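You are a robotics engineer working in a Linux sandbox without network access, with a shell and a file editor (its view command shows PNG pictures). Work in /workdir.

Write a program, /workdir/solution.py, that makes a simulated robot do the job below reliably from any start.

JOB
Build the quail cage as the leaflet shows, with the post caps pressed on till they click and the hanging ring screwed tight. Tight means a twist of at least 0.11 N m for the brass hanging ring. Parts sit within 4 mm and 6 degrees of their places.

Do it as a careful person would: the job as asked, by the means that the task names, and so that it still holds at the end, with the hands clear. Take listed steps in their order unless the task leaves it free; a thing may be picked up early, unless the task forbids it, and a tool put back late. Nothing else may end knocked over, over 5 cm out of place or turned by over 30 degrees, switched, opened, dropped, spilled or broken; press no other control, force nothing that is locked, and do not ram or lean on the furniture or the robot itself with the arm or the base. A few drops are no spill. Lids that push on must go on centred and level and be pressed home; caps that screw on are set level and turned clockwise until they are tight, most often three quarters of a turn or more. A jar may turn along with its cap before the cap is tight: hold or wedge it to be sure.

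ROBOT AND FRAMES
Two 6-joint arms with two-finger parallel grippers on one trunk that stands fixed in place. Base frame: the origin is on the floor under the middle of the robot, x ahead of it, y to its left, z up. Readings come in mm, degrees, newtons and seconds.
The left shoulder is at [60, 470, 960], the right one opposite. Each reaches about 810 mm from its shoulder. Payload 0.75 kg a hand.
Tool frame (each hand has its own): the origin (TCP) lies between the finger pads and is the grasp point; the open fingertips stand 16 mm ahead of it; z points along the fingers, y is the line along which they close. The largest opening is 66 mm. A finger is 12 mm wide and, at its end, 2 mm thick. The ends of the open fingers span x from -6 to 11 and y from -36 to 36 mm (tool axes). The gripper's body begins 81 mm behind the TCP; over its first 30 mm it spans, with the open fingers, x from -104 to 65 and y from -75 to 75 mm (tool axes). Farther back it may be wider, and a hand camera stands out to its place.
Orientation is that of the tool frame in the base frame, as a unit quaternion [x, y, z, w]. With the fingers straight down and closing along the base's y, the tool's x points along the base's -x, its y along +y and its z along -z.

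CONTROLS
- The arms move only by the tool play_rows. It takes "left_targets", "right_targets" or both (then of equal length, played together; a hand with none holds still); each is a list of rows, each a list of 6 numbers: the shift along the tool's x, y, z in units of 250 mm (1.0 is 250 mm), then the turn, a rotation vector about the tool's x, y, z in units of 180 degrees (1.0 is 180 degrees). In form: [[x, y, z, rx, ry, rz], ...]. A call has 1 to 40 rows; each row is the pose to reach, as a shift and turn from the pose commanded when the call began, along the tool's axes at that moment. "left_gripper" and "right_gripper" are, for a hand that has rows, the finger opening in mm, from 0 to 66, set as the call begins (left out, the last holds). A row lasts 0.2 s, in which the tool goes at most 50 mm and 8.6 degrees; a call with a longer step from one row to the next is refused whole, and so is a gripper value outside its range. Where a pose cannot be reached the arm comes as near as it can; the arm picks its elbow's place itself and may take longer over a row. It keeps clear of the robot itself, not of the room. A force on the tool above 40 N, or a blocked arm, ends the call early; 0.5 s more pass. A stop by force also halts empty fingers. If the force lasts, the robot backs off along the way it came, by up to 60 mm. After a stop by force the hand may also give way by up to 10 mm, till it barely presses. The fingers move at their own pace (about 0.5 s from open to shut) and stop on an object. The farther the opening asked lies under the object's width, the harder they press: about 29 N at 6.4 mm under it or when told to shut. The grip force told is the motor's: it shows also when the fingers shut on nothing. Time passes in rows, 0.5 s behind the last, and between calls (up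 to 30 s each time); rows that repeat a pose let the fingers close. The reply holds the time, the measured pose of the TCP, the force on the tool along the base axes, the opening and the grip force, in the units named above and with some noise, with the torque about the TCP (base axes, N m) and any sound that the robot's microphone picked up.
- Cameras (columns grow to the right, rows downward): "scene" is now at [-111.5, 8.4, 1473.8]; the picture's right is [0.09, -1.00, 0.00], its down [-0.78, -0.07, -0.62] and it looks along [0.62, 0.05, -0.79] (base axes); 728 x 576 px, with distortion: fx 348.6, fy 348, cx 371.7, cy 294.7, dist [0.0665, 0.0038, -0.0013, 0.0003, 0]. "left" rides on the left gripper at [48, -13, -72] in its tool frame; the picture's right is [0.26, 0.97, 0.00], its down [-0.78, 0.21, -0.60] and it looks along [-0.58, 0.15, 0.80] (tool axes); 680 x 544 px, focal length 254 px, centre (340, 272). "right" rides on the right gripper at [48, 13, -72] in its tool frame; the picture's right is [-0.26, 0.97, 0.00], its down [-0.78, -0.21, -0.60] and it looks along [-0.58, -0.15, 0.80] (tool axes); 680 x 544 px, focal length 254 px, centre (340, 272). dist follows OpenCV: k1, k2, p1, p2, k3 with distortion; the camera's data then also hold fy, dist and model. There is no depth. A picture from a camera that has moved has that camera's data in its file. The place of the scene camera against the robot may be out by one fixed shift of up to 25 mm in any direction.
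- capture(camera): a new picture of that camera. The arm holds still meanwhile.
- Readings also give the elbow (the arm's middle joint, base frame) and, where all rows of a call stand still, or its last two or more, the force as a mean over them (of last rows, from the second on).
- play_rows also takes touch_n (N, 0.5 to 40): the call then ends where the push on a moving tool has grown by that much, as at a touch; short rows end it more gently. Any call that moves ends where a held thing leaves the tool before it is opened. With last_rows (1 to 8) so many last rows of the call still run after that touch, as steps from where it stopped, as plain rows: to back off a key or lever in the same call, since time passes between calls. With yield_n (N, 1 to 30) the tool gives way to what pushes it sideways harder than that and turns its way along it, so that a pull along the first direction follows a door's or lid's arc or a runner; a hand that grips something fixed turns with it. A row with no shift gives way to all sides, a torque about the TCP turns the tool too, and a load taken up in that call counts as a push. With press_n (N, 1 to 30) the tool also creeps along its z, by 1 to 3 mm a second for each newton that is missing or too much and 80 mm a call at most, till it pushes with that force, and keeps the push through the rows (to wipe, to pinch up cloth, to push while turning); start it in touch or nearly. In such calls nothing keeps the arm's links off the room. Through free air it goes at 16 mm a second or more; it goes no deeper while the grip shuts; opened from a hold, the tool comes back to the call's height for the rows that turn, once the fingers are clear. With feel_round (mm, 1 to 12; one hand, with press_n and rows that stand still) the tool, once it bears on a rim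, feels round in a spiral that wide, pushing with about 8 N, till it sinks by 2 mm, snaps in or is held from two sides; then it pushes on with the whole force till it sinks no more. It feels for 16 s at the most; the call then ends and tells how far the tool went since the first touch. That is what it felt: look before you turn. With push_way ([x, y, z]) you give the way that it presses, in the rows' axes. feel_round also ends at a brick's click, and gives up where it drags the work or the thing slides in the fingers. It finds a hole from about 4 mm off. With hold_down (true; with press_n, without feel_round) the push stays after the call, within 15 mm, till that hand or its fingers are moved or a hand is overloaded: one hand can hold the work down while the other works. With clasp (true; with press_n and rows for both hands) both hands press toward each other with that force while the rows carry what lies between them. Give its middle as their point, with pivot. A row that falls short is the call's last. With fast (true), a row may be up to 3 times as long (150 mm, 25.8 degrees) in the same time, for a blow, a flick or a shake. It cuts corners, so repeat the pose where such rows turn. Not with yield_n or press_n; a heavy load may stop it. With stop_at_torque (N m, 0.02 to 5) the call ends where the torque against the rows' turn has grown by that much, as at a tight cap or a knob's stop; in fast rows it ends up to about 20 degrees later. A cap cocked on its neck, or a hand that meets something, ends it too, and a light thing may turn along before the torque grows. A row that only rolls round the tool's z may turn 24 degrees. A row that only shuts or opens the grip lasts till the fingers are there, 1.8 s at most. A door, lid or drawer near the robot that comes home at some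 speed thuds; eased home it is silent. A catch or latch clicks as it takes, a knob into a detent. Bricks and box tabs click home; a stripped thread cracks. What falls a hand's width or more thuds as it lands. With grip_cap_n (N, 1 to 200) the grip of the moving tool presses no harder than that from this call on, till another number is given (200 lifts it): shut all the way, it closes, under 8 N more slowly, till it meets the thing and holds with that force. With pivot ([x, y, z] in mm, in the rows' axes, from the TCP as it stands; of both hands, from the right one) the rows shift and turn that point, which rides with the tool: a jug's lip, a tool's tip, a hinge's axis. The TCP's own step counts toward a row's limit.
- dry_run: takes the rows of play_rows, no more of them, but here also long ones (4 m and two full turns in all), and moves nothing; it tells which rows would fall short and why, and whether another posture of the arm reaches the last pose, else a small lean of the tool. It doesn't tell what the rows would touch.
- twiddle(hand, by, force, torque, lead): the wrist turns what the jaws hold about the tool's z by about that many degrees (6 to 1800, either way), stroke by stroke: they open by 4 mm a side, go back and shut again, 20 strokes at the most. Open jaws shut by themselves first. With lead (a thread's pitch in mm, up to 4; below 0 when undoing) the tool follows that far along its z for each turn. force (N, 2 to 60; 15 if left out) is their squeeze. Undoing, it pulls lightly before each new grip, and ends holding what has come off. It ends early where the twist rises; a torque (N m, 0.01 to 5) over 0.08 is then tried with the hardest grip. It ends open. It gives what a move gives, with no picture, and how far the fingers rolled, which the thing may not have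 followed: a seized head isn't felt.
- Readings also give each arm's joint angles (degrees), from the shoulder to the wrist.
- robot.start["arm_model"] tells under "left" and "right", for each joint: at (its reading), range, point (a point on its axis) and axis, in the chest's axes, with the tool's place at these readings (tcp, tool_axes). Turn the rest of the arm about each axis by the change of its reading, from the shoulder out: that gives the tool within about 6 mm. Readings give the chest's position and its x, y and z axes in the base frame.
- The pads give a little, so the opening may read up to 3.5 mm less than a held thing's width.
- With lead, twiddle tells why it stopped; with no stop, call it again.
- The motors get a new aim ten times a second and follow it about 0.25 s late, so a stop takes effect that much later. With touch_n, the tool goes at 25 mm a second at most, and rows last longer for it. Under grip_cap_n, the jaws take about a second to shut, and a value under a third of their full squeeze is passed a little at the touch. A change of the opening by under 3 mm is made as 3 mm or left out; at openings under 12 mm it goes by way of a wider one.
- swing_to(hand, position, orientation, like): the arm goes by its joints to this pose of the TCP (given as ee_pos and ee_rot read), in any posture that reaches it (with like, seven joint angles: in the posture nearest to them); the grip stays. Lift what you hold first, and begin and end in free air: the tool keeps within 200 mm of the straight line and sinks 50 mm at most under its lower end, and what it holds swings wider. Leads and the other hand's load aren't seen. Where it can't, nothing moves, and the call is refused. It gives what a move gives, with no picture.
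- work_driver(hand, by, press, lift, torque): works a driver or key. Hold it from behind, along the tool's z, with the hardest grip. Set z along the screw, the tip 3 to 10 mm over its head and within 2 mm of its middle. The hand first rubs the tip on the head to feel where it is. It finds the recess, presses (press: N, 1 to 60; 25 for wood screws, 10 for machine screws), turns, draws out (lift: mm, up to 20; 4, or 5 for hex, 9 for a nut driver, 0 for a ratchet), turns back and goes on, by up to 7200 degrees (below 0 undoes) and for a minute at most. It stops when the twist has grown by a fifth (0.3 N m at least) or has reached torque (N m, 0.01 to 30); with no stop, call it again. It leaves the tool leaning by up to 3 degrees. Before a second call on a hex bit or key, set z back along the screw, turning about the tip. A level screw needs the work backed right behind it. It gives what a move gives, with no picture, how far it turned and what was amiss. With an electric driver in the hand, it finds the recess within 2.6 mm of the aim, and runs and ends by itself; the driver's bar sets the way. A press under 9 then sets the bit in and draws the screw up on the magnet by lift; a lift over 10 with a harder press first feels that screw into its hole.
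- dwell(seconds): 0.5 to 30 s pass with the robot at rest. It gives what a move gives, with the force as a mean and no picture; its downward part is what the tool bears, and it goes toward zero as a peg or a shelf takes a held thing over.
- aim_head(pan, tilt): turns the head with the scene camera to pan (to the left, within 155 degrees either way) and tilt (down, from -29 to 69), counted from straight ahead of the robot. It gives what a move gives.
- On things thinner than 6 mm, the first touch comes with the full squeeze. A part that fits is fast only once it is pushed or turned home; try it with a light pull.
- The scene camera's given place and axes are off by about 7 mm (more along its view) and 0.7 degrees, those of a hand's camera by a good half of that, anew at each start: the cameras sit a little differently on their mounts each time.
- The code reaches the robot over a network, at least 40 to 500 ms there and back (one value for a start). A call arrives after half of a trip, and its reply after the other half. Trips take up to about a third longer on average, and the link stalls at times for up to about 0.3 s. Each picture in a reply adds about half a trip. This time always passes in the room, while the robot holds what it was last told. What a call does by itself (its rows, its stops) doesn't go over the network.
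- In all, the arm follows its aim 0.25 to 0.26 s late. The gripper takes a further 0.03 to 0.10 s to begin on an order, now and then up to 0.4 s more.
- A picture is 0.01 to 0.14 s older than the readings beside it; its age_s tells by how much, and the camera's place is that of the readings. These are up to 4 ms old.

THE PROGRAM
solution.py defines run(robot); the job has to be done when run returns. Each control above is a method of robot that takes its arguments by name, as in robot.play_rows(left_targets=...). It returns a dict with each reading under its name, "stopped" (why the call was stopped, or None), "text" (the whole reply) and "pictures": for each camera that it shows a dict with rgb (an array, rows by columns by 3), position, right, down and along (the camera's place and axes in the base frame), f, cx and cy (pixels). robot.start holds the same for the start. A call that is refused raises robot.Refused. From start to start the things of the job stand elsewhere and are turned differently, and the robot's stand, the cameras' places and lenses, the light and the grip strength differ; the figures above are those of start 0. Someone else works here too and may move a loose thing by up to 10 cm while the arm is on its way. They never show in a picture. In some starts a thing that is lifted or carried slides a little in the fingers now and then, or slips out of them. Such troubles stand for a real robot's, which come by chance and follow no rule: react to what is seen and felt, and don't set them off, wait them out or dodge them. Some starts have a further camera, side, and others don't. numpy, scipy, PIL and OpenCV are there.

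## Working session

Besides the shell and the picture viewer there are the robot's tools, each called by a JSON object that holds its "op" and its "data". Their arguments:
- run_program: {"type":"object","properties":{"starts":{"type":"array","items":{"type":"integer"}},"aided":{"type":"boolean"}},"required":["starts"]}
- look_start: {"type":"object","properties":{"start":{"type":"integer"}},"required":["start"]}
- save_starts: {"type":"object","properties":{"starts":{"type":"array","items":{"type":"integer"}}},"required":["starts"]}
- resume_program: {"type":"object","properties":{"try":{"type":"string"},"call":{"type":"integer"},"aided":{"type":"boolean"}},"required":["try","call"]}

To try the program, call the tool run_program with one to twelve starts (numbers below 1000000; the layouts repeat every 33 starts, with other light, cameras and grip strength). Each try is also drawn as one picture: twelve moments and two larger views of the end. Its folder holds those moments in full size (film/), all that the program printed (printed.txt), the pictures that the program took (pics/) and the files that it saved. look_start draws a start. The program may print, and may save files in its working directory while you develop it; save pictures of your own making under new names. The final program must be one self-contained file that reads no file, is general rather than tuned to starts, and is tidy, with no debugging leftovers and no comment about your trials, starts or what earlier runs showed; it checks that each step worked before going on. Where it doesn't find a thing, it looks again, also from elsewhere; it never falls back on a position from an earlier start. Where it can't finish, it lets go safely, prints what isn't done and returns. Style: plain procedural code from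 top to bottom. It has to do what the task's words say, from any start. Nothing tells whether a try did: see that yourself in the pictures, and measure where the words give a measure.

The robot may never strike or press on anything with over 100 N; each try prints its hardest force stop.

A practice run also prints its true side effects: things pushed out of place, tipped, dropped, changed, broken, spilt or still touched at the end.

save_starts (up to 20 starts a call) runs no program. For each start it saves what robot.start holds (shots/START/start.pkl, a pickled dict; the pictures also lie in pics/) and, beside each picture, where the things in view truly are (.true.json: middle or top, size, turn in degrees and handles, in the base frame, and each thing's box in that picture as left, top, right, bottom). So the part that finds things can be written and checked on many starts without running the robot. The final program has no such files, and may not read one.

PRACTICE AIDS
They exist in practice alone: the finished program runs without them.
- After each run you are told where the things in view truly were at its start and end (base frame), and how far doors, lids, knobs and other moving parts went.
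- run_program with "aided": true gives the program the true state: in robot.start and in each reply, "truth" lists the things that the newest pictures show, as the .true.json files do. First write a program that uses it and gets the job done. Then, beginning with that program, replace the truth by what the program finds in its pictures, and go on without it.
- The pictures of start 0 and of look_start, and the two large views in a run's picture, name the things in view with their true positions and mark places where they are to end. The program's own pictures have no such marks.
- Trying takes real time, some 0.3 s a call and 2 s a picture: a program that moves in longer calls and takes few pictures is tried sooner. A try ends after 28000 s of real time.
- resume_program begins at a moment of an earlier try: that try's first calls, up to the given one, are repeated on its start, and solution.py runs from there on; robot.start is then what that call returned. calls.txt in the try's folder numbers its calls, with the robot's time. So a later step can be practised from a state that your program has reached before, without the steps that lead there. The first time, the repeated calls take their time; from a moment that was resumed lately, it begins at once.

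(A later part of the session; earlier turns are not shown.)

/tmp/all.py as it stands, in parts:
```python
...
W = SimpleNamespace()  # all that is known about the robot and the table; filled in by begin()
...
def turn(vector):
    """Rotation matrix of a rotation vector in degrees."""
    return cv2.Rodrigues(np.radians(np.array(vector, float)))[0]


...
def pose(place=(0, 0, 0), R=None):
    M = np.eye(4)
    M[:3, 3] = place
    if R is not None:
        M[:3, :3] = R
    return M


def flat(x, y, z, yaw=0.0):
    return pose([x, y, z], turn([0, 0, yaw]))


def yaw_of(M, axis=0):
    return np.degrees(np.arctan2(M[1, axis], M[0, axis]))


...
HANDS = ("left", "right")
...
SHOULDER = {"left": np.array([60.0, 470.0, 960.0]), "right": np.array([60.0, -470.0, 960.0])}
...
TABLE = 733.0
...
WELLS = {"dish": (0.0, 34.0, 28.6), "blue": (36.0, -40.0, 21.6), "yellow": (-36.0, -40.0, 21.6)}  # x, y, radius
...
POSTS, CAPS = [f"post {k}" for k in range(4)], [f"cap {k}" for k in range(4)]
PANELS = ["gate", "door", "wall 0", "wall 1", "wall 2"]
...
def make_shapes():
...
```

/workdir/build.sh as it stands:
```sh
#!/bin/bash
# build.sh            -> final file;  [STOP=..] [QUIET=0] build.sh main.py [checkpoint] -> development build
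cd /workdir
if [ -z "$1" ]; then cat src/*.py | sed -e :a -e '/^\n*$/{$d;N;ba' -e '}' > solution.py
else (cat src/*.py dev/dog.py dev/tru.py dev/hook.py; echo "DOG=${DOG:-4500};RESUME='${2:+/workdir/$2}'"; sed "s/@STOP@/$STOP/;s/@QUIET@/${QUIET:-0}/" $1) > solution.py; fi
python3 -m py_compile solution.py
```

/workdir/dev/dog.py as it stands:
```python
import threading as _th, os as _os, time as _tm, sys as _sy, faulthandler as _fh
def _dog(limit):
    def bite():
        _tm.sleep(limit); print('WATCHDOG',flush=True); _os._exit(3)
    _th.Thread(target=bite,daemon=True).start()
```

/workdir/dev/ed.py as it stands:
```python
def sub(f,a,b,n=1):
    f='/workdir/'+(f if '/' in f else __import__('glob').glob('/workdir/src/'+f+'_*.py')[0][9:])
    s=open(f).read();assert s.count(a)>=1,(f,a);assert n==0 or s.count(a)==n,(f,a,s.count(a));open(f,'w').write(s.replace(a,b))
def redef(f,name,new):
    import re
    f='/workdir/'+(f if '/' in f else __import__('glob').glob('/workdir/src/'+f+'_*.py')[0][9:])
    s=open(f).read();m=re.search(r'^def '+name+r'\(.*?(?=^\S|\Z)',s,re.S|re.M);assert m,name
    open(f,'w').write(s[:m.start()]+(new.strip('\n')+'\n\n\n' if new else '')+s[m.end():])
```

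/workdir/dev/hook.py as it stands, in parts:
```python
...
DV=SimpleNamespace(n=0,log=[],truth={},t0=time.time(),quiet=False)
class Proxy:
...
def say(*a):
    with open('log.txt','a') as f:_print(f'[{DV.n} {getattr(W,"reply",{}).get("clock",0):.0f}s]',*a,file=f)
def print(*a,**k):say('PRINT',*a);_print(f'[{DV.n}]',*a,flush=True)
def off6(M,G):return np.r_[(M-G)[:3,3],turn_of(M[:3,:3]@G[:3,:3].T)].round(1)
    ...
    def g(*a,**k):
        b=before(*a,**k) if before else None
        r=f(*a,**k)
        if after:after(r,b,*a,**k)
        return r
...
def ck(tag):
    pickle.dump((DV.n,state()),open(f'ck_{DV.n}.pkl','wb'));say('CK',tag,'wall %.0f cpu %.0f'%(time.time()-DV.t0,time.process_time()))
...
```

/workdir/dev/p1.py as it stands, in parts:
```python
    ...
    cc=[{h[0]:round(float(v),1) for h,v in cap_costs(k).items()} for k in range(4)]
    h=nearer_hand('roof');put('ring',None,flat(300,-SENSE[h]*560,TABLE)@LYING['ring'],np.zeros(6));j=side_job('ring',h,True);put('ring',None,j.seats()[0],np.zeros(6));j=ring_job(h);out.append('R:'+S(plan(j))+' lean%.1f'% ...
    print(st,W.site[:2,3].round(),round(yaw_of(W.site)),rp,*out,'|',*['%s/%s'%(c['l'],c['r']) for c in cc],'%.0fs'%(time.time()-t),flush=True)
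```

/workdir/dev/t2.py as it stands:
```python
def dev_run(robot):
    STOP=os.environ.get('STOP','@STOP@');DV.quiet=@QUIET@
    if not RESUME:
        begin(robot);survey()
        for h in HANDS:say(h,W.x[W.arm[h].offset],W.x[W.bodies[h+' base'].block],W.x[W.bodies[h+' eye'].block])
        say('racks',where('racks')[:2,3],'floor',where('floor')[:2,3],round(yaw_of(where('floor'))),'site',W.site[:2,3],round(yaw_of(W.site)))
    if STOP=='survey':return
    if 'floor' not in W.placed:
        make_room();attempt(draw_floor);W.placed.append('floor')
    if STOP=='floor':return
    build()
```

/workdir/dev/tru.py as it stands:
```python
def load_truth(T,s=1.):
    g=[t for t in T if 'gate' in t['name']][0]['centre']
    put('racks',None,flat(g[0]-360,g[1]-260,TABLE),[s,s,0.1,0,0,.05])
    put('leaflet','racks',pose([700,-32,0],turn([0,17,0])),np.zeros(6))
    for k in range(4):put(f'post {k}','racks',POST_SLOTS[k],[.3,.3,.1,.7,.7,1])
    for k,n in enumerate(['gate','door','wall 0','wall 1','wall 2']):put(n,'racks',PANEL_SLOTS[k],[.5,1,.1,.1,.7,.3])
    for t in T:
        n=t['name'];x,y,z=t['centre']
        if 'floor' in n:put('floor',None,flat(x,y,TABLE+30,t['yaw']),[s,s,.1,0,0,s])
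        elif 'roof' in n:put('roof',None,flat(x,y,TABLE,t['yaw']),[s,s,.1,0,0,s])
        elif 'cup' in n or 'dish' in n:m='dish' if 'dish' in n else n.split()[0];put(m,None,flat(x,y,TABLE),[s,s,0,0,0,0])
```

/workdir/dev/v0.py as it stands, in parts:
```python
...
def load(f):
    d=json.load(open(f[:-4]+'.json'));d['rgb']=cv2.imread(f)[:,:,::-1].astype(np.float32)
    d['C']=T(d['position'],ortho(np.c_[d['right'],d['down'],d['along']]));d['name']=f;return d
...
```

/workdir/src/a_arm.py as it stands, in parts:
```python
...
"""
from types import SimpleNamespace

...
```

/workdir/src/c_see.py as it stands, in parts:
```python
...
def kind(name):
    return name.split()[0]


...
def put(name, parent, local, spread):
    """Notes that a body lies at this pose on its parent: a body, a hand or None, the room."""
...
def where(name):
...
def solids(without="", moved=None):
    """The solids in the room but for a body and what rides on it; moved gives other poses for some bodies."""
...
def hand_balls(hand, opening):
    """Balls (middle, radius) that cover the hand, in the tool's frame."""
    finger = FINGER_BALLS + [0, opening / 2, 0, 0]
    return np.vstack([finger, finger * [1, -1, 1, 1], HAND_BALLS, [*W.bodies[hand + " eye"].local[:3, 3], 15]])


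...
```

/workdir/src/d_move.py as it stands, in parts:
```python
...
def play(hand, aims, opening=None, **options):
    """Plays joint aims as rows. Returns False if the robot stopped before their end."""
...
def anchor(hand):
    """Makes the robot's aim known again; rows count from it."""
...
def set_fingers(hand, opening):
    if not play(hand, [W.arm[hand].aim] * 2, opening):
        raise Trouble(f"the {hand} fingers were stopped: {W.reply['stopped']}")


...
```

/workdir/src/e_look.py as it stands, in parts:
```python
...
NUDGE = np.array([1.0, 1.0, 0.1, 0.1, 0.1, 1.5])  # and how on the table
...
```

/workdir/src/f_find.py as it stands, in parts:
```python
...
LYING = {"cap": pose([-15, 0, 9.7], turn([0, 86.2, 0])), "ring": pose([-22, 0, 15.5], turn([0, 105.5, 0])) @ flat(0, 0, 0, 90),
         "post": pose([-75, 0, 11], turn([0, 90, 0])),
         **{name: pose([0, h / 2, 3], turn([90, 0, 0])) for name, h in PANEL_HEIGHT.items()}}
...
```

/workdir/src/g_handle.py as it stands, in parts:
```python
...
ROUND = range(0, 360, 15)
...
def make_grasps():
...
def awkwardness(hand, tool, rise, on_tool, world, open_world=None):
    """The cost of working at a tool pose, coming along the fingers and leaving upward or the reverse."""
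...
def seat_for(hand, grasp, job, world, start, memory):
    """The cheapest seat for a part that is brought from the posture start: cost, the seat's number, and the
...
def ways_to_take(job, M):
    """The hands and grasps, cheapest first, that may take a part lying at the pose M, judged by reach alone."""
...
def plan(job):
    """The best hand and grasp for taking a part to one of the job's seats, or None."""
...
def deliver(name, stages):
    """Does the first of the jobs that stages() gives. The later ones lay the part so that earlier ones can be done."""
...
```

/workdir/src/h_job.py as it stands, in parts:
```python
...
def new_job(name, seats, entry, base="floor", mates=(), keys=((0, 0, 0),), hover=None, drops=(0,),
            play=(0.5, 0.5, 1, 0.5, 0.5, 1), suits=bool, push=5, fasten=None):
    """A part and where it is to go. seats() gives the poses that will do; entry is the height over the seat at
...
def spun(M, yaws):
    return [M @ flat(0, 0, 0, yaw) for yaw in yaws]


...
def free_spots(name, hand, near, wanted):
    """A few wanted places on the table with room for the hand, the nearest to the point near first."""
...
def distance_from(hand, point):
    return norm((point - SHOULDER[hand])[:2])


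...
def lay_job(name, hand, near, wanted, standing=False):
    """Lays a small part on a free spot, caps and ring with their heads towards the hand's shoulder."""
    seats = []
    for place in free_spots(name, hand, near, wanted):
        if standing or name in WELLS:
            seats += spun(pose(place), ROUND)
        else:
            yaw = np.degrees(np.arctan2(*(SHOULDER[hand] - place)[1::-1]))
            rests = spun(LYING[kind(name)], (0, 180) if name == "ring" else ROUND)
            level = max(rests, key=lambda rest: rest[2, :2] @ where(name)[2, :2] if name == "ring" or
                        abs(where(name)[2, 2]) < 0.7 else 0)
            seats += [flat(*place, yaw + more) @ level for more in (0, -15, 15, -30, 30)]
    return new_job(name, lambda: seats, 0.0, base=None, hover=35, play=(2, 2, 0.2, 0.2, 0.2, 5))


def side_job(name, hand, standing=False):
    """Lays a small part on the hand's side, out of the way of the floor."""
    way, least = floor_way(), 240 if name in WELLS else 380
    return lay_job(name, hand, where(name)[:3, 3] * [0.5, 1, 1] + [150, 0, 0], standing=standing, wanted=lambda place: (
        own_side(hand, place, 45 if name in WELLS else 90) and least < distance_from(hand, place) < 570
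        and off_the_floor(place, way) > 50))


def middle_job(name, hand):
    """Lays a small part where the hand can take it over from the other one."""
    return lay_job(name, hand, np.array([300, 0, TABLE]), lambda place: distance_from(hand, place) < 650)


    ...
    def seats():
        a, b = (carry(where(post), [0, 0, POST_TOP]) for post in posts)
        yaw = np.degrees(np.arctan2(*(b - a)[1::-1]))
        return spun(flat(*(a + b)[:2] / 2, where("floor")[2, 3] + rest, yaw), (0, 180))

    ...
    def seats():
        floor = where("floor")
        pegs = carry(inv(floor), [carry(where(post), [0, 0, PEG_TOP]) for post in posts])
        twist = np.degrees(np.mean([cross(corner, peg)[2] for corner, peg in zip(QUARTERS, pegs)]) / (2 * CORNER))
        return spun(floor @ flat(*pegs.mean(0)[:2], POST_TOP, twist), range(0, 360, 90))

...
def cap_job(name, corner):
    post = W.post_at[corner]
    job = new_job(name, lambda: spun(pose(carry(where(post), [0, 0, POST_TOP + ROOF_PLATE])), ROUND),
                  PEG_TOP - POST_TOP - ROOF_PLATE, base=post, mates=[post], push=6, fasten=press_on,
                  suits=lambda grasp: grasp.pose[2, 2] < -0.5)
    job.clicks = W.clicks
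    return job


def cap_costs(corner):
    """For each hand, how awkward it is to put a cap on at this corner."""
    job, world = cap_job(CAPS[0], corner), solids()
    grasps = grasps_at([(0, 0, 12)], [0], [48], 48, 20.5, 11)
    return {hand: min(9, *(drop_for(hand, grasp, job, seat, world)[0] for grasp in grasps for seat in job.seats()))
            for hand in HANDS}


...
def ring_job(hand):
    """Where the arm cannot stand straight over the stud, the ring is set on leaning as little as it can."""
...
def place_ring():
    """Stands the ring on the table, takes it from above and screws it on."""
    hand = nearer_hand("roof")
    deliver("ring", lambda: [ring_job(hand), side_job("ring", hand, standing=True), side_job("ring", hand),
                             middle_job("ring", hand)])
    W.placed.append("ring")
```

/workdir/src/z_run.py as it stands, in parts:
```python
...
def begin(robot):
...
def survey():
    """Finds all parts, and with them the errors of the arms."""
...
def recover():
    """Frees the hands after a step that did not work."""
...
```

```bash
cd /workdir; awk '/^\[573/,/^\[592/' /tmp/log.txt | cut -c1-200; grep -n "plan cap" /tmp/log.txt | head -30
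```

```text
[573 881s] look lr floor=90 dish=90 blue=90 yellow=90 post0=90 post1=90 post2=90 post3=90 roof=90 cap1=90
[573 881s]   misfit cap 1 [0. 0.]
[573 881s]   misfit cap 1 [0. 0.]
[573 881s]   misfit cap 1 [0. 0.]
[573 881s] CK place_cap  wall 38 cpu 47
[573 881s] plan cap 3 None
[573 881s]   misfit cap 3 [328.5 196.3]
[573 881s]   misfit cap 3 [328.5 196.3]
[573 881s]   misfit cap 3 [328.5 196.3]
[573 881s] plan cap 3 None
[573 881s] plan cap 3 ('right', 1.76, 'tilt', 88, 'w', 20.5, array([ 0.,  0., 12.]), 'drop', 0)
[575 890s]   r [ 333.5 -306.3  799.4] err [ 0. -0.  0. -0. -0. -0.] F 0 
[576 890s] look r floor=90 dish=90 blue=90 yellow=90 post0=90 post1=90 post2=90 post3=90 roof=90 cap3=90
[577 893s]   r [ 332.9 -306.6  776.4] err [ 0. -0.  0. -0. -0. -0.] F 0 
[578 893s] look r floor=90 dish=90 blue=90 yellow=90 post0=90 post1=90 post2=90 post3=90 roof=90 cap3=90
[579 894s]   r [ 332.7 -306.7  770.4] err [ 0. -0.  0. -0. -0. -0.] F 0 
[580 896s]   r [ 332.3 -307.   754.4] err [ 0. -0. -0. -0. -0. -0.] F 0 
[581 897s]   fingers 0 20.5 0
[582 900s]   r [ 332.3 -307.   789.4] err [-0.1 -0.1 -0.2 -0.   0.   0. ] F 0 c
[583 900s] look r floor=90 dish=90 blue=90 yellow=90 post0=90 post1=90 post2=90 post3=90 roof=90 cap3=90
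[584 902s]   r [ 385.  -246.6  789.4] err [-0.   0.1 -0.   0.   0.  -0. ] F 0 
[585 902s] look r floor=90 dish=90 blue=90 yellow=90 post0=90 post1=90 post2=90 post3=90 roof=90 cap3=90
[586 905s]   r [ 385.  -246.6  759.4] err [ 0.1  0.2  0.1  0.  -0.  -0. ] F 0 
[587 906s]   r [ 385.  -246.6  755.9] err [ 0.1  0.2  0.1  0.  -0.  -0. ] F 0 
[588 907s]   r [ 385.  -246.6  753.4] err [ 0.   0.1  0.   0.   0.  -0. ] F 0 c
[588 907s]   lowered to -1.0
[589 908s]   fingers 33.5 33.5 0
[590 911s]   r [ 386.2 -245.7  798.4] err [-0.1 -0.1 -0.2 -0.   0.   0. ] F 0 
[591 911s] look r floor=90 dish=90 blue=90 yellow=90 post0=90 post1=90 post2=90 post3=90 roof=90 cap3=90
[591 911s]   misfit cap 3 [287.6 196.3]
[591 911s]   misfit cap 3 [287.6 196.3]
[591 911s]   misfit cap 3 [287.6 196.3]
[591 911s] plan cap 3 None
[591 911s] PRINT Trying again: no grasp brings the cap 3 to its place
[592 912s]   fingers 47.5 47.5 0
59:[42 63s] plan cap 0 ('left', 3.81, 'tilt', 90, 'w', 31.5, array([ 0. ,  0. , 15.5]), 'drop', 0)
60:[42 63s] plan cap 0 ('left', 3.81, 'tilt', 90, 'w', 31.5, array([ 0. ,  0. , 15.5]), 'drop', 0)
562:[477 724s] plan cap 0 ('left', 1.54, 'tilt', 48, 'w', 20.5, array([ 0.,  0., 12.]), 'drop', 0)
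563:[477 724s] plan cap 1 None
564:[477 724s] plan cap 2 None
565:[477 724s] plan cap 3 None
569:[477 724s] plan cap 0 ('left', 1.54, 'tilt', 48, 'w', 20.5, array([ 0.,  0., 12.]), 'drop', 0)
602:[508 773s] plan cap 1 ('right', 2.07, 'tilt', 56, 'w', 20.5, array([ 0.,  0., 12.]), 'drop', 0)
603:[508 773s] plan cap 2 ('right', 1.26, 'tilt', 56, 'w', 20.5, array([ 0.,  0., 12.]), 'drop', 0)
604:[508 773s] plan cap 3 None
608:[508 773s] plan cap 2 ('right', 1.26, 'tilt', 56, 'w', 20.5, array([ 0.,  0., 12.]), 'drop', 0)
641:[539 821s] plan cap 1 ('right', 2.26, 'tilt', 56, 'w', 20.5, array([ 0.,  0., 12.]), 'drop', 0)
642:[539 821s] plan cap 3 None
646:[539 821s] plan cap 1 ('right', 2.26, 'tilt', 56, 'w', 20.5, array([ 0.,  0., 12.]), 'drop', 0)
679:[573 881s] plan cap 3 None
683:[573 881s] plan cap 3 None
684:[573 881s] plan cap 3 ('right', 1.76, 'tilt', 88, 'w', 20.5, array([ 0.,  0., 12.]), 'drop', 0)
706:[591 911s] plan cap 3 None
709:[592 912s] plan cap 3 None
713:[592 912s] plan cap 3 None
714:[592 912s] plan cap 3 ('right', 1.63, 'tilt', 88, 'w', 20.5, array([ 0.,  0., 12.]), 'drop', 0)
736:[609 933s] plan cap 3 None
739:[610 935s] plan cap 3 None
743:[610 935s] plan cap 3 None
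744:[610 935s] plan cap 3 ('right', 1.63, 'tilt', 88, 'w', 20.5, array([ 0.,  0., 12.]), 'drop', 0)
766:[627 956s] plan cap 3 None
769:[628 958s] plan cap 3 None
773:[628 958s] plan cap 3 None
774:[628 958s] plan cap 3 ('right', 1.63, 'tilt', 88, 'w', 20.5, array([ 0.,  0., 12.]), 'drop', 0)
796:[645 979s] plan cap 3 None
```

```bash
cd /workdir; cat > /tmp/d.py <<'EOF'
exec(open('/workdir/dev/off.py').read())
vars(W).update(pickle.load(open('/tmp/ck_645.pkl','rb'))[1]);W.shapes=make_shapes();W.grasps=make_grasps();W.pics=[]
print(W.capped,W.site[:3,3],yaw_of(W.site),[cap_costs(k) for k in range(4)])
c=[k for k in range(4) if k not in W.capped][0];job=cap_job('cap 3',c);M=where('cap 3');print(M)
world=solids(without='cap 3');mem={}
for least,cost,hand,grasp,q in ways_to_take(job,M)[:30]:
    print(hand,round(least,2),round(np.degrees(np.arccos(-grasp.pose[2,2]))),q.round(),awkwardness(hand, M @ grasp.taken, 35, hand_balls(hand, grasp.wide), world,world),seat_for(hand,grasp,job,world,q,mem))
EOF
python3 /tmp/d.py
```

```text
[0, 3, 1] [338.  90. 763.] 0.0 [{'left': np.float64(0.44113869228999414), 'right': 9}, {'left': np.float64(0.4411386922899917), 'right': np.float64(0.4413092344005663)}, {'left': np.float64(0.3701962677670251), 'right': np.float64(0.3701962677670251)}, {'left': np.float64(0.44254853408549527), 'right': np.float64(0.44113869229000624)}]
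[[  -0.06    0.51   -0.86  412.93]
 [  -0.03   -0.86   -0.51 -262.39]
 [  -1.      0.      0.07  742.7 ]
 [   0.      0.      0.      1.  ]]
right 1.4 48 [  39.   29.  138. -144.   29.  -36.] inf (np.float64(0.6430668245644788), 1, 0)
right 1.4 48 [ 22.  29. 138. 144.  29.  36.] inf (np.float64(0.6351055538437114), 8, 0)
right 1.53 48 [  39.   28.  137. -143.   28.  143.] inf (np.float64(0.6459160650758653), 6, 0)
right 1.53 48 [  22.   28.  137.  143.   28. -143.] inf (np.float64(0.6829978241353409), 3, 0)
right 1.54 56 [  39.   27.  133. -118.   19.  -62.] inf (np.float64(0.6155560698457082), 6, 0)
right 1.54 56 [ 22.  27. 133. 118.  19.  62.] inf (np.float64(0.6123702713918953), 8, 0)
right 1.54 56 [  22.   27.  132.  115.   19. -115.] inf (np.float64(0.6217982707902647), 8, 0)
right 1.54 56 [  39.   27.  132. -115.   19.  115.] inf (np.float64(0.6025064935234186), 6, 0)
right 1.68 40 [  39.   32.  141. -156.   42.  -24.] inf (np.float64(0.653172159158848), 1, 0)
right 1.68 40 [ 22.  32. 141. 156.  42.  24.] inf (np.float64(0.6466306713498944), 8, 0)
right 2.06 32 [  38.   38.  143. -163.   56.  -18.] inf (np.float64(0.6633365232786278), 1, 0)
right 2.06 32 [ 23.  38. 143. 163.  56.  18.] inf (np.float64(0.6603088609869575), 8, 0)
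right 2.08 40 [  39.   32.  141. -156.   41.  155.] inf (np.float64(0.6545105988619697), 6, 0)
right 2.08 40 [  22.   32.  141.  156.   41. -155.] inf (np.float64(0.6892203006522435), 3, 0)
right 2.67 32 [  38.   37.  143. -163.   55.  162.] inf (np.float64(0.6584766197457435), 6, 0)
right 2.67 32 [  23.   37.  143.  163.   55. -162.] inf (np.float64(0.6869642268894155), 3, 0)
```

```bash
cd /workdir; cat > /tmp/d.py <<'EOF'
exec(open('/workdir/dev/off.py').read())
vars(W).update(pickle.load(open('/tmp/ck_645.pkl','rb'))[1]);W.shapes=make_shapes();W.grasps=make_grasps();W.pics=[]
for n in POSTS+PANELS+['floor','roof',*WELLS,'racks']+CAPS:W.bodies[n].present=False
job=cap_job('cap 3',2);world=solids()
def best(job,M):
    r=[(c+awkwardness(h,M@g.taken,35,hand_balls(h,g.wide),world),np.degrees(np.arccos(-g.pose[2,2]))) for l,c,h,g,q in ways_to_take(job,M) if h=='right'][:30]
    return min(r+[(np.inf,0)])
for az in (0,35):
  for d in range(240,700,40):
    p=SHOULDER['right']+d*turn([0,0,az])[:,0];p[2]=TABLE
    print(az,d,*['%4.1f/%2d'%best(job,flat(*p,az+180+h)@LYING['cap']) for h in (0,20,40,60,90,120,150,180)],' up %4.1f/%2d'%best(job,flat(*p,0)))
EOF
python3 /tmp/d.py
```

```text
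0 240  inf/ 0  inf/ 0  inf/ 0  1.1/56  0.5/48  0.5/48  0.5/48  0.5/48  up  0.5/40
0 280  inf/ 0  inf/ 0  1.3/56  0.6/48  0.5/48  0.5/48  0.5/48  0.5/48  up  0.5/40
0 320  inf/ 0  1.4/48  0.8/48  0.5/48  0.5/48  0.5/48  0.5/48  0.5/48  up  0.5/40
0 360  inf/ 0  1.2/48  0.7/48  0.5/48  0.5/48  0.5/48  0.5/48  0.6/48  up  0.5/40
0 400  inf/ 0  1.1/48  0.7/48  0.5/48  0.5/48  0.5/48  0.7/56  0.7/56  up  0.5/40
0 440  inf/ 0  1.2/48  0.7/48  0.5/48  0.5/48  0.7/48  0.9/56  1.2/56  up  0.4/48
0 480  inf/ 0  1.3/48  0.7/48  0.5/48  0.6/48  0.9/56  2.6/56  inf/ 0  up  0.4/48
0 520  inf/ 0  1.3/48  0.7/48  0.5/48  0.8/56  2.1/56  inf/ 0  inf/ 0  up  0.4/48
0 560  1.5/56  1.1/56  0.6/48  0.6/48  1.4/56  inf/ 0  inf/ 0  inf/ 0  up  0.4/48
0 600  1.2/56  0.9/56  0.7/48  1.0/48  inf/ 0  inf/ 0  inf/ 0  inf/ 0  up  0.5/48
0 640  1.1/56  1.0/56  1.0/48  inf/ 0  inf/ 0  inf/ 0  inf/ 0  inf/ 0  up  0.8/48
0 680  1.5/48  1.4/48  inf/ 0  inf/ 0  inf/ 0  inf/ 0  inf/ 0  inf/ 0  up  1.2/48
35 240  inf/ 0  inf/ 0  inf/ 0  inf/ 0  0.5/48  0.5/48  0.5/48  0.5/48  up  0.5/40
35 280  inf/ 0  inf/ 0  1.1/48  0.6/48  0.5/48  0.5/48  0.5/48  0.5/48  up  0.5/40
35 320  inf/ 0  1.4/48  0.8/48  0.5/48  0.5/48  0.5/48  0.5/48  0.5/48  up  0.5/40
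35 360  inf/ 0  1.2/48  0.7/48  0.5/48  0.5/48  0.5/48  0.5/48  0.6/48  up  0.5/40
35 400  inf/ 0  1.1/48  0.7/48  0.5/48  0.5/48  0.5/48  0.7/56  0.7/56  up  0.5/40
35 440  inf/ 0  1.2/48  0.7/48  0.5/48  0.5/48  0.7/48  0.9/56  1.2/56  up  0.4/48
35 480  inf/ 0  1.3/48  0.7/48  0.5/48  0.6/48  0.9/56  2.6/56  inf/ 0  up  0.4/48
35 520  inf/ 0  1.3/48  0.7/48  0.5/48  0.8/56  2.1/56  inf/ 0  inf/ 0  up  0.4/48
35 560  1.5/56  1.1/56  0.6/48  0.6/48  1.4/56  inf/ 0  inf/ 0  inf/ 0  up  0.4/48
35 600  1.2/56  0.9/56  0.7/48  1.0/48  inf/ 0  inf/ 0  inf/ 0  inf/ 0  up  0.5/48
35 640  1.1/56  1.0/56  1.0/48  inf/ 0  inf/ 0  inf/ 0  inf/ 0  inf/ 0  up  0.8/48
35 680  1.5/48  1.4/48  inf/ 0  inf/ 0  inf/ 0  inf/ 0  inf/ 0  inf/ 0  up  1.2/48
```

```bash
cd /workdir; cat > /tmp/e.py <<'EOF'
exec(open('/workdir/dev/ed.py').read())
sub('h',"for more in (0, -15, 15, -30, 30)]","for more in (-60, 60, -45, 45, -75, 75)]")
sub('h','"""Lays a small part on a free spot, caps and ring with their heads towards the hand\'s shoulder."""','"""Lays a small part on a free spot, caps and ring at the slant at which the hand takes them up best."""')
EOF
python3 /tmp/e.py; ./build.sh dev/t2.py; rm -f /tmp/log.txt /tmp/*.pkl; (time timeout 550 python3 dev/fake.py 0) 2>&1 | tail; grep CK /tmp/log.txt | tail -4; awk '/place_ring/,0' /tmp/log.txt | grep -v ' err ' | cut -c1-170
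```

```text
[689] FINISHED

real	0m39.578s
user	0m49.415s
sys	0m0.233s
[544 835s] CK place_cap  wall 33 cpu 41
[577 890s] CK place_cap  wall 34 cpu 42
[625 964s] CK place_ring  wall 36 cpu 45
[689 1088s] CK end wall 39 cpu 50
[625 964s] CK place_ring  wall 36 cpu 45
[625 964s]   misfit ring [531.4 264.5]
[625 964s]   misfit ring [531.4 264.5]
[625 964s]   misfit ring [531.4 264.5]
[625 964s] plan ring None
[625 964s] plan ring ('left', 2.34, 'tilt', 54, 'w', 33.2, array([ 0. ,  0. , 31.3]), 'drop', 0)
[628 972s] look l floor=90 dish=90 blue=90 yellow=90 post0=90 post1=90 post2=90 post3=90 roof=90 ring=90
[630 974s] look l floor=90 dish=90 blue=90 yellow=90 post0=90 post1=90 post2=90 post3=90 roof=90 ring=90
[633 979s]   fingers 0 33.2 0
[635 981s] look l floor=90 dish=90 blue=90 yellow=90 post0=90 post1=90 post2=90 post3=90 roof=90 ring=90
[639 993s] look l floor=90 dish=90 blue=90 yellow=90 post0=90 post1=90 post2=90 post3=90 roof=90 ring=90
[642 998s]   lowered to -0.8
[643 999s]   fingers 46.2 46.2 0
[645 1001s] look l floor=90 dish=90 blue=90 yellow=90 post0=90 post1=90 post2=90 post3=90 roof=90 ring=90
[645 1001s]   misfit ring [563.1 242. ]
[645 1001s]   misfit ring [563.1 242. ]
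[645 1001s]   misfit ring [563.1 242. ]
[645 1001s] plan ring ('left', 1.52, 'tilt', 0, 'w', 23.6, array([0., 0., 9.]), 'drop', 0)
[649 1013s] look l floor=90 dish=90 blue=90 yellow=90 post0=90 post1=90 post2=90 post3=90 roof=90 ring=90
[651 1015s] look l floor=90 dish=90 blue=90 yellow=90 post0=90 post1=90 post2=90 post3=90 roof=90 ring=90
[654 1020s]   fingers 0 23.6 0
[656 1022s] look l floor=90 dish=90 blue=90 yellow=90 post0=90 post1=90 post2=90 post3=90 roof=90 ring=90
[660 1031s] look rl floor=90 dish=90 blue=90 yellow=90 post0=90 post1=90 post2=90 post3=90 roof=90 ring=90
[663 1033s] look rl floor=90 dish=90 blue=90 yellow=90 post0=90 post1=90 post2=90 post3=90 roof=90 ring=90
[669 1041s]   lowered to 0.8
[673 1055s]   roll (160, 6) {'stop_at_torque': 0.2} True q5 -160 [ 0.  -0.1 -0.1] [0, 0, 0] 0
[674 1056s]   fingers 52 52.0 0
[676 1062s]   roll (-20, 8) {} True q5 20 [-0.  0. -0.] [0, 0, 0] 0
[677 1063s]   fingers 0 23.6 0
[679 1071s]   roll (160, 6) {'stop_at_torque': 0.2} True q5 -160 [-0.  0. -0.] [0, 0, 0] 0
[680 1073s]   fingers 52 52.0 0
[682 1079s]   roll (-20, 8) {} True q5 20 [-0.  0. -0.] [0, 0, 0] 0
[683 1080s]   fingers 0 23.6 0
[684 1080s] STOPPED play_rows torque
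[684 1085s]   roll (160, 6) {'stop_at_torque': 0.2} False q5 -96 [-0.  0. -0.] [0, 0, 0] 0
[685 1086s]   fingers 36.6 36.6 0
[687 1088s]   anchor left [0. 0. 0. 0. 0. 0.]
[689 1088s] look rl floor=90 dish=90 blue=90 yellow=90 post0=90 post1=90 post2=90 post3=90 roof=90 ring=90
[689 1088s]   misfit ring [0. 0.]
[689 1088s]   misfit ring [0. 0.]
[689 1088s]   misfit ring [0. 0.]
[689 1088s] PRINT FINISHED
[689 1088s] CK end wall 39 cpu 50
```

```bash
cd /workdir; cat > dev/t3.py <<'EOF'
def press(hand, force):
    b=where(hand);o=dict(yield_n=4) if DV.y else {}
    play(hand, [W.arm[hand].aim] * 8, press_n=force, push_way=(-where(hand)[2, :3]).tolist(), **o)
    say('press',force,o,off6(where(hand),b),repr(W.reply['text'][:900]),[k for k in W.reply if k[:4] not in('left','righ')])
    anchor(hand);say('  after anchor',off6(where(hand),b))
def dev_run(robot):
    DV.quiet=0
    if not RESUME:
        begin(robot);survey()
    W.post_at={k:POSTS[k] for k in range(4)};W.placed=['post 0','post 2']
    for k in (0,2):
        DV.y=k==2
        try:
            caps=[c for c in CAPS if c not in W.placed];name=min(caps,key=lambda c:distance_from('right',where(c)[:3,3])+(0 if plan(cap_job(c,k)) else 1000))
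            ck('cap')
            deliver(name, lambda: [cap_job(name, k), side_job(name, 'right'), middle_job(name, 'right')]);W.placed.append(name)
        except Trouble as t:
            print('FAIL',t)
            for h in HANDS:
                if W.arm[h].held:
                    n=W.arm[h].held;set_fingers(h,40);W.arm[h].held=None;put(n,None,where(n),NUDGE);W.placed.append(n)
            recover()
    W.placed=['roof'];ck('ring')
    place_ring()
EOF
DOG=1500 ./build.sh dev/t3.py; rm -f /tmp/log.txt /tmp/*.pkl; (time timeout 550 python3 dev/fake.py 2) 2>&1 | tail -5; grep -E 'plan|CK|Trace|Error' /tmp/log.txt | cut -c1-150 | tail -30;rm -f /tmp/*.pkl /tmp/o_*.jpg /tmp/log.txt
```

```text
[108] END Trouble('no grasp brings the ring to its place')

real	0m9.695s
user	0m11.331s
sys	0m0.110s
[6 11s] plan cap 0 None
[6 11s] plan cap 1 ('right', 0.86, 'tilt', 56, 'w', 20.5, array([ 0.,  0., 12.]), 'drop', 0)
[6 11s] plan cap 2 ('right', 0.95, 'tilt', 56, 'w', 20.5, array([ 0.,  0., 12.]), 'drop', 0)
[6 11s] plan cap 3 None
[6 11s] CK cap wall 2 cpu 2
[6 11s] plan cap 2 ('right', 0.95, 'tilt', 56, 'w', 20.5, array([ 0.,  0., 12.]), 'drop', 0)
[37 57s] plan cap 0 None
[37 57s] plan cap 1 ('right', 0.86, 'tilt', 56, 'w', 20.5, array([ 0.,  0., 12.]), 'drop', 0)
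[37 57s] plan cap 3 None
[37 57s] CK cap wall 3 cpu 4
[37 57s] plan cap 1 ('right', 0.86, 'tilt', 56, 'w', 20.5, array([ 0.,  0., 12.]), 'drop', 0)
[69 110s] CK ring wall 6 cpu 8
[69 110s] plan ring None
[69 110s] plan ring None
[69 110s] plan ring None
[69 110s] plan ring ('left', 1.18, 'tilt', 110, 'w', 23.6, array([0., 0., 7.]), 'drop', 0)
[87 140s] plan ring None
[87 140s] plan ring None
[87 140s] plan ring ('right', 2.37, 'tilt', 80, 'w', 23.6, array([0., 0., 7.]), 'drop', 0)
[108 180s] plan ring None
[108 180s] plan ring None
[108 180s] Traceback (most recent call last):
[108 180s] CK end wall 9 cpu 11
```

```bash
cd /workdir; timeout 550 python3 dev/fake.py 2 >/dev/null; cat > /tmp/d.py <<'EOF'
exec(open('/workdir/dev/off.py').read())
vars(W).update(pickle.load(open('/tmp/ck_108.pkl','rb'))[1]);W.shapes=make_shapes();W.grasps=make_grasps();W.pics=[]
M=where('ring');print(M,W.site[:3,3],where('roof')[:3,3]);job=side_job('ring','right',True);print(len(job.seats()),[s[:2,3] for s in job.seats()[::24]])
world=solids(without='ring');mem={}
for least,cost,hand,grasp,q in ways_to_take(job,M)[:20]:
    print(hand,round(least,2),round(np.degrees(np.arccos(-grasp.pose[2,2]))),grasp.width,q.round(),awkwardness(hand, M @ grasp.taken, 35, hand_balls(hand, grasp.wide), world,world),seat_for(hand,grasp,job,world,q,mem))
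EOF
python3 /tmp/d.py
```

```text
[[  -0.88   -0.12   -0.45  590.26]
 [  -0.47    0.24    0.85 -509.46]
 [  -0.      0.96   -0.27  748.5 ]
 [   0.      0.      0.      1.  ]] [338.  50. 763.] [ 519. -356.  733.]
120 [array([ 440., -510.]), array([ 480., -550.]), array([ 500., -490.]), array([ 540., -530.]), array([ 580., -490.])]
right 0.03 66 33.2 [ 13.  47.  90. -56.  48. 116.] inf (inf, 0, 0)
right 0.04 66 33.2 [ 13.  47.  90. -56.  48. -63.] inf (np.float64(0.6985817620776182), 106, 0)
right 0.08 60 33.2 [ 15.  48.  90. -64.  51. 124.] inf (inf, 0, 0)
right 0.08 60 33.2 [ 15.  49.  90. -64.  51. -55.] inf (np.float64(0.31734605180853565), 106, 0)
right 0.13 72 33.2 [ 11.  46.  89. -47.  46. 107.] inf (inf, 0, 0)
right 0.13 72 33.2 [ 11.  46.  89. -48.  46. -72.] inf (inf, 0, 0)
right 0.22 54 33.2 [ 17.  50.  90. -70.  55. 130.] inf (np.float64(0.7283967997838707), 2, 0)
right 0.22 54 33.2 [ 17.  51.  90. -70.  55. -49.] inf (np.float64(0.24142736359173567), 106, 0)
right 0.23 78 33.2 [  9.  45.  87. -38.  45.  98.] inf (inf, 0, 0)
right 0.23 78 33.2 [  9.  45.  88. -38.  45. -82.] inf (inf, 0, 0)
right 0.33 84 33.2 [  6.  45.  85. -29.  46.  88.] inf (inf, 0, 0)
right 0.33 84 33.2 [  7.  45.  86. -29.  45. -91.] inf (inf, 0, 0)
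right 0.39 100 23.6 [  -1.   48.   74.   -6.   55. -116.] 0.28603272129231705 (inf, 0, 0)
right 0.4 100 23.6 [-2. 48. 73. -6. 56. 63.] 0.2917256714183403 (inf, 0, 0)
right 0.43 90 33.2 [  4.  45.  83. -19.  48.  79.] inf (inf, 0, 0)
right 0.43 90 33.2 [   5.   45.   83.  -20.   47. -100.] inf (inf, 0, 0)
right 0.46 110 23.6 [  -5.   52.   67.    4.   64. -125.] 0.34893784478168116 (inf, 0, 0)
right 0.48 110 23.6 [-5. 52. 66.  4. 64. 55.] 0.366610893442158 (inf, 0, 0)
right 0.53 96 33.2 [   2.   46.   80.  -11.   50. -109.] inf (inf, 0, 0)
right 0.53 96 33.2 [  2.  46.  80. -11.  51.  71.] inf (inf, 0, 0)
```

```bash
cd /workdir; cat > /tmp/e.py <<'EOF'
exec(open('/workdir/dev/ed.py').read())
sub('a',"from types import SimpleNamespace","from functools import cache\nfrom types import SimpleNamespace")
redef('h','lay_job','''
def by_the_head(grasp):
    return grasp.pose[2, 2] < -0.5


def handy(name, hand, poses):
    """Those poses of a lying part at which the hand can take it by its head, or else all of them."""
    world, job, good = solids(without=name), SimpleNamespace(name=name, suits=by_the_head), []
    for M in poses:
        grasps = [grasp for _, _, side, grasp, _ in ways_to_take(job, M) if side == hand]
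        if any(awkwardness(hand, M @ grasp.taken, 35, hand_balls(hand, grasp.wide), world) < 1.3 for grasp in grasps[:4]):
            good.append(M)
    return good or poses


def lay_job(name, hand, near, wanted, standing=False):
    """Lays a small part on a free spot, caps and ring at the slant at which the hand takes them up best."""
    seats, standing = [], standing or name in WELLS
    for place in free_spots(name, hand, near, wanted):
        if standing:
            seats += spun(pose(place), ROUND)
        else:
            yaw = np.degrees(np.arctan2(*(SHOULDER[hand] - place)[1::-1]))
            rests = spun(LYING[kind(name)], (0, 180) if name == "ring" else ROUND)
            level = max(rests, key=lambda rest: rest[2, :2] @ where(name)[2, :2])
            seats += [flat(*place, yaw + more) @ level for more in (-60, 60, -40, 40, -80, 80)]
    return new_job(name, cache(lambda: seats if standing else handy(name, hand, seats)), 0.0, base=None, hover=35,
                   play=(2, 2, 0.2, 0.2, 0.2, 5))
''')
sub('h',"fasten=press_on,\n                  suits=lambda grasp: grasp.pose[2, 2] < -0.5)","fasten=press_on,\n                  suits=by_the_head)")
EOF
python3 /tmp/e.py; DOG=1500 ./build.sh dev/t3.py; rm -f /tmp/log.txt /tmp/*.pkl; (time timeout 550 python3 dev/fake.py 2) 2>&1 | tail -5; grep -E 'plan|CK|Trace|Error' /tmp/log.txt | cut -c1-150 | tail -12;rm -f /tmp/*.pkl /tmp/o_*.jpg /tmp/log.txt
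```

```text
[87] END Trouble('no grasp brings the ring to its place')

real	0m8.301s
user	0m9.602s
sys	0m0.186s
[37 57s] CK cap wall 3 cpu 4
[37 57s] plan cap 1 ('right', 0.86, 'tilt', 56, 'w', 20.5, array([ 0.,  0., 12.]), 'drop', 0)
[69 110s] CK ring wall 6 cpu 7
[69 110s] plan ring None
[69 110s] plan ring None
[69 110s] plan ring None
[69 110s] plan ring ('left', 1.18, 'tilt', 110, 'w', 23.6, array([0., 0., 7.]), 'drop', 0)
[87 141s] plan ring None
[87 141s] plan ring None
[87 141s] plan ring None
[87 141s] Traceback (most recent call last):
[87 141s] CK end wall 8 cpu 10
```

```bash
cd /workdir; timeout 550 python3 dev/fake.py 2 >/dev/null; cat > /tmp/d.py <<'EOF'
exec(open('/workdir/dev/off.py').read())
vars(W).update(pickle.load(open('/tmp/ck_87.pkl','rb'))[1]);W.shapes=make_shapes();W.grasps=make_grasps();W.pics=[]
M=where('ring');print(M,W.site[:3,3],where('roof')[:3,3],where('floor')[:3,3]);job=side_job('ring','right');print(len(job.seats()),[(s[:2,3],round(yaw_of(s,2))) for s in job.seats()])
world=solids(without='ring');mem={}
for least,cost,hand,grasp,q in ways_to_take(job,M)[:30]:
    print(hand,round(least,2),round(np.degrees(np.arccos(-grasp.pose[2,2]))),grasp.width,q.round(),awkwardness(hand, M @ grasp.taken, 35, hand_balls(hand, grasp.wide), world,world),seat_for(hand,grasp,job,world,q,mem))
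EOF
python3 /tmp/d.py
```

```text
[[  0.13  -0.26  -0.96 321.81]
 [ -0.99  -0.03  -0.13 112.88]
 [ -0.     0.96  -0.27 748.5 ]
 [  0.     0.     0.     1.  ]] [338.  50. 763.] [ 519. -356.  733.] [562.  17. 763.]
10 [(array([ 471.  , -450.95]), -120), (array([ 463.82, -448.33]), -100), (array([ 531.82, -471.44]), -122), (array([ 537.45, -476.6 ]), -142), (array([ 524.76, -468.52]), -102), (array([ 453.84, -512.9 ]), -129), (array([ 447.15, -509.2 ]), -109), (array([ 591.72, -471.38]), -122), (array([ 597.38, -476.52]), -142), (array([ 584.65, -468.5 ]), -102)]
left 0.03 66 33.2 [ 76.  39. 110. -62.  46. -46.] inf (inf, 0, 0)
left 0.06 66 33.2 [ 75.  38. 110. -62.  46. 133.] inf (inf, 0, 0)
left 0.07 60 33.2 [ 78.  41. 110. -67.  50. -40.] inf (inf, 0, 0)
left 0.13 72 33.2 [ 73.  37. 110. -55.  42. -55.] inf (inf, 0, 0)
left 0.13 72 33.2 [ 73.  36. 110. -54.  42. 124.] inf (inf, 0, 0)
left 0.16 60 33.2 [ 78.  40. 110. -67.  50. 140.] inf (inf, 0, 0)
left 0.17 54 33.2 [ 80.  44. 109. -72.  55. -34.] inf (inf, 0, 0)
left 0.24 78 33.2 [ 70.  35. 109. -46.  39. 114.] inf (inf, 0, 0)
left 0.24 78 33.2 [ 70.  35. 109. -46.  39. -65.] inf (inf, 0, 0)
left 0.35 54 33.2 [ 80.  43. 109. -72.  55. 145.] inf (inf, 0, 0)
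left 0.36 84 33.2 [ 67.  34. 108. -35.  38. 103.] inf (inf, 0, 0)
left 0.36 84 33.2 [ 68.  34. 108. -36.  37. -76.] inf (inf, 0, 0)
left 0.38 100 23.6 [ 57.  35. 100.  -7.  42.  69.] 0.27628571361600207 (inf, 0, 0)
left 0.38 110 23.6 [  53.   37.   96.    5.   49. -123.] 0.2729560821147372 (inf, 0, 0)
left 0.38 110 23.6 [52. 38. 96.  5. 49. 56.] 0.2721714911574933 (inf, 0, 0)
left 0.38 100 23.6 [  57.   35.  101.   -7.   42. -110.] 0.2753652607930352 (inf, 0, 0)
left 0.46 90 33.2 [ 64.  34. 106. -25.  37.  91.] 0.781871571949713 (inf, 0, 0)
left 0.46 90 33.2 [ 65.  34. 107. -25.  37. -88.] inf (inf, 0, 0)
left 0.54 96 33.2 [ 61.  34. 104. -14.  39.  80.] 0.7517545503606308 (inf, 0, 0)
left 0.55 96 33.2 [ 62.  34. 105. -14.  39. -99.] inf (inf, 0, 0)
left 0.55 120 23.6 [49. 41. 90. 14. 58. 48.] 0.297335425913124 (inf, 0, 0)
left 0.57 90 23.6 [ 61.  34. 104. -24.  38.  87.] 0.3182675972317569 (inf, 0, 0)
left 0.57 120 23.6 [  49.   40.   91.   14.   57. -132.] 0.3182117525636279 (inf, 0, 0)
left 0.57 90 23.6 [ 62.  34. 105. -24.  38. -92.] inf (inf, 0, 0)
left 0.63 102 33.2 [ 59.  35. 102.  -5.  42.  70.] 0.7195062765471777 (inf, 0, 0)
left 0.63 102 33.2 [  59.   35.  103.   -5.   41. -110.] inf (inf, 0, 0)
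left 0.72 130 23.6 [45. 46. 84. 21. 67. 42.] 0.6513048902347304 (inf, 0, 0)
left 0.73 80 23.6 [ 66.  35. 107. -42.  38. 106.] 0.32863413213078785 (inf, 0, 0)
left 0.73 108 33.2 [  57.   36.  100.    3.   45. -118.] 0.7154601493986177 (inf, 0, 0)
left 0.73 108 33.2 [ 56.  36. 100.   3.  45.  61.] 0.7150239555249611 (inf, 0, 0)
```

```bash
cd /workdir; cat > /tmp/e.py <<'EOF'
exec(open('/workdir/dev/ed.py').read())
redef('h','handy','''
def handy(name, hand, poses, suits):
    """Those poses of a part at which the hand can take it up well, in a grasp that suits."""
    world, job, costs = solids(without=name), SimpleNamespace(name=name, suits=suits), []
    for M in poses:
        grasps = [grasp for _, _, side, grasp, _ in ways_to_take(job, M) if side == hand]
        costs.append(min((awkwardness(hand, M @ grasp.taken, 35, hand_balls(hand, grasp.wide), world)
                          for grasp in grasps[:8:2]), default=np.inf))
    return [M for M, cost in zip(poses, costs) if cost <= min(costs) + 0.45]
''')
redef('h','lay_job','''
def lay_job(name, hand, near, wanted, suits=None):
    """Puts a small part on a free spot: standing, or lying so that the hand can take it in a grasp that suits."""
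    rest, yaws = pose(), ROUND
    if suits and name not in WELLS:
        rests = spun(LYING[kind(name)], (0, 180) if name == "ring" else ROUND)
        rest, yaws = max(rests, key=lambda M: M[2, :2] @ where(name)[2, :2]), range(0, 360, 30)
    seats = [flat(*place, yaw) @ rest for place in free_spots(name, hand, near, wanted) for yaw in yaws]
    return new_job(name, cache(lambda: seats if yaws is ROUND else handy(name, hand, seats, suits)), 0.0, base=None,
                   hover=35, play=(2, 2, 0.2, 0.2, 0.2, 5))
''')
sub('h','def side_job(name, hand, standing=False):','def side_job(name, hand, suits=by_the_head):')
sub('h','standing=standing, wanted','suits=suits, wanted')
sub('h','lambda place: distance_from(hand, place) < 650)','lambda place: distance_from(hand, place) < 650, bool)')
sub('h','side_job("ring", hand, standing=True)','side_job("ring", hand, suits=None)')
sub('dev/p1.py',"side_job('ring',h,True)","side_job('ring',h,None)")
EOF
python3 /tmp/e.py; DOG=1500 ./build.sh dev/t3.py; rm -f /tmp/log.txt /tmp/*.pkl; (time timeout 550 python3 dev/fake.py 2) 2>&1 | tail -5; grep -E 'plan|CK|Trace|Error' /tmp/log.txt | cut -c1-150 | tail -12;rm -f /tmp/*.pkl /tmp/o_*.jpg /tmp/log.txt
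```

```text
[127] END Trouble('no grasp brings the ring to its place')

real	0m11.312s
user	0m13.129s
sys	0m0.157s
[69 110s] plan ring None
[69 110s] plan ring None
[69 110s] plan ring None
[69 110s] plan ring ('left', 1.2, 'tilt', 110, 'w', 23.6, array([0., 0., 7.]), 'drop', 0)
[87 140s] plan ring None
[87 140s] plan ring None
[87 140s] plan ring ('right', 2.32, 'tilt', 78, 'w', 33.2, array([ 0. ,  0. , 31.3]), 'drop', 0)
[107 178s] plan ring None
[107 178s] plan ring ('right', 1.17, 'tilt', 60, 'w', 33.2, array([ 0. ,  0. , 31.3]), 'drop', 0)
[127 214s] plan ring None
[127 214s] Traceback (most recent call last):
[127 214s] CK end wall 11 cpu 13
```

```bash
cd /workdir; timeout 550 python3 dev/fake.py 2 >/dev/null; cat > /tmp/d.py <<'EOF'
exec(open('/workdir/dev/off.py').read())
vars(W).update(pickle.load(open('/tmp/ck_127.pkl','rb'))[1]);W.shapes=make_shapes();W.grasps=make_grasps();W.pics=[]
M=where('ring');print(M,W.site[:3,3],where('roof')[:3,3],where('floor')[:3,3]);job=ring_job('right')
world=solids(without='ring');mem={}
for least,cost,hand,grasp,q in ways_to_take(job,M)[:30]:
    print(hand,round(least,2),round(np.degrees(np.arccos(-grasp.pose[2,2]))),grasp.width,q.round(),awkwardness(hand, M @ grasp.taken, 35, hand_balls(hand, grasp.wide), world,world),seat_for(hand,grasp,job,world,q,mem))
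EOF
python3 /tmp/d.py
```

```text
[[  -0.87   -0.5     0.    560.  ]
 [   0.5    -0.87    0.   -490.  ]
 [   0.      0.      1.    733.  ]
 [   0.      0.      0.      1.  ]] [338.  50. 763.] [ 519. -356.  733.] [562.  17. 763.]
right 0.0 0 23.6 [-2. 46. 80. -0. 54. 28.] inf (np.float64(0.7240976790932736), 22, 0)
right 0.34 0 23.6 [  -2.   46.   80.    0.   54. -152.] inf (np.float64(0.7240976790932736), 10, 0)
```

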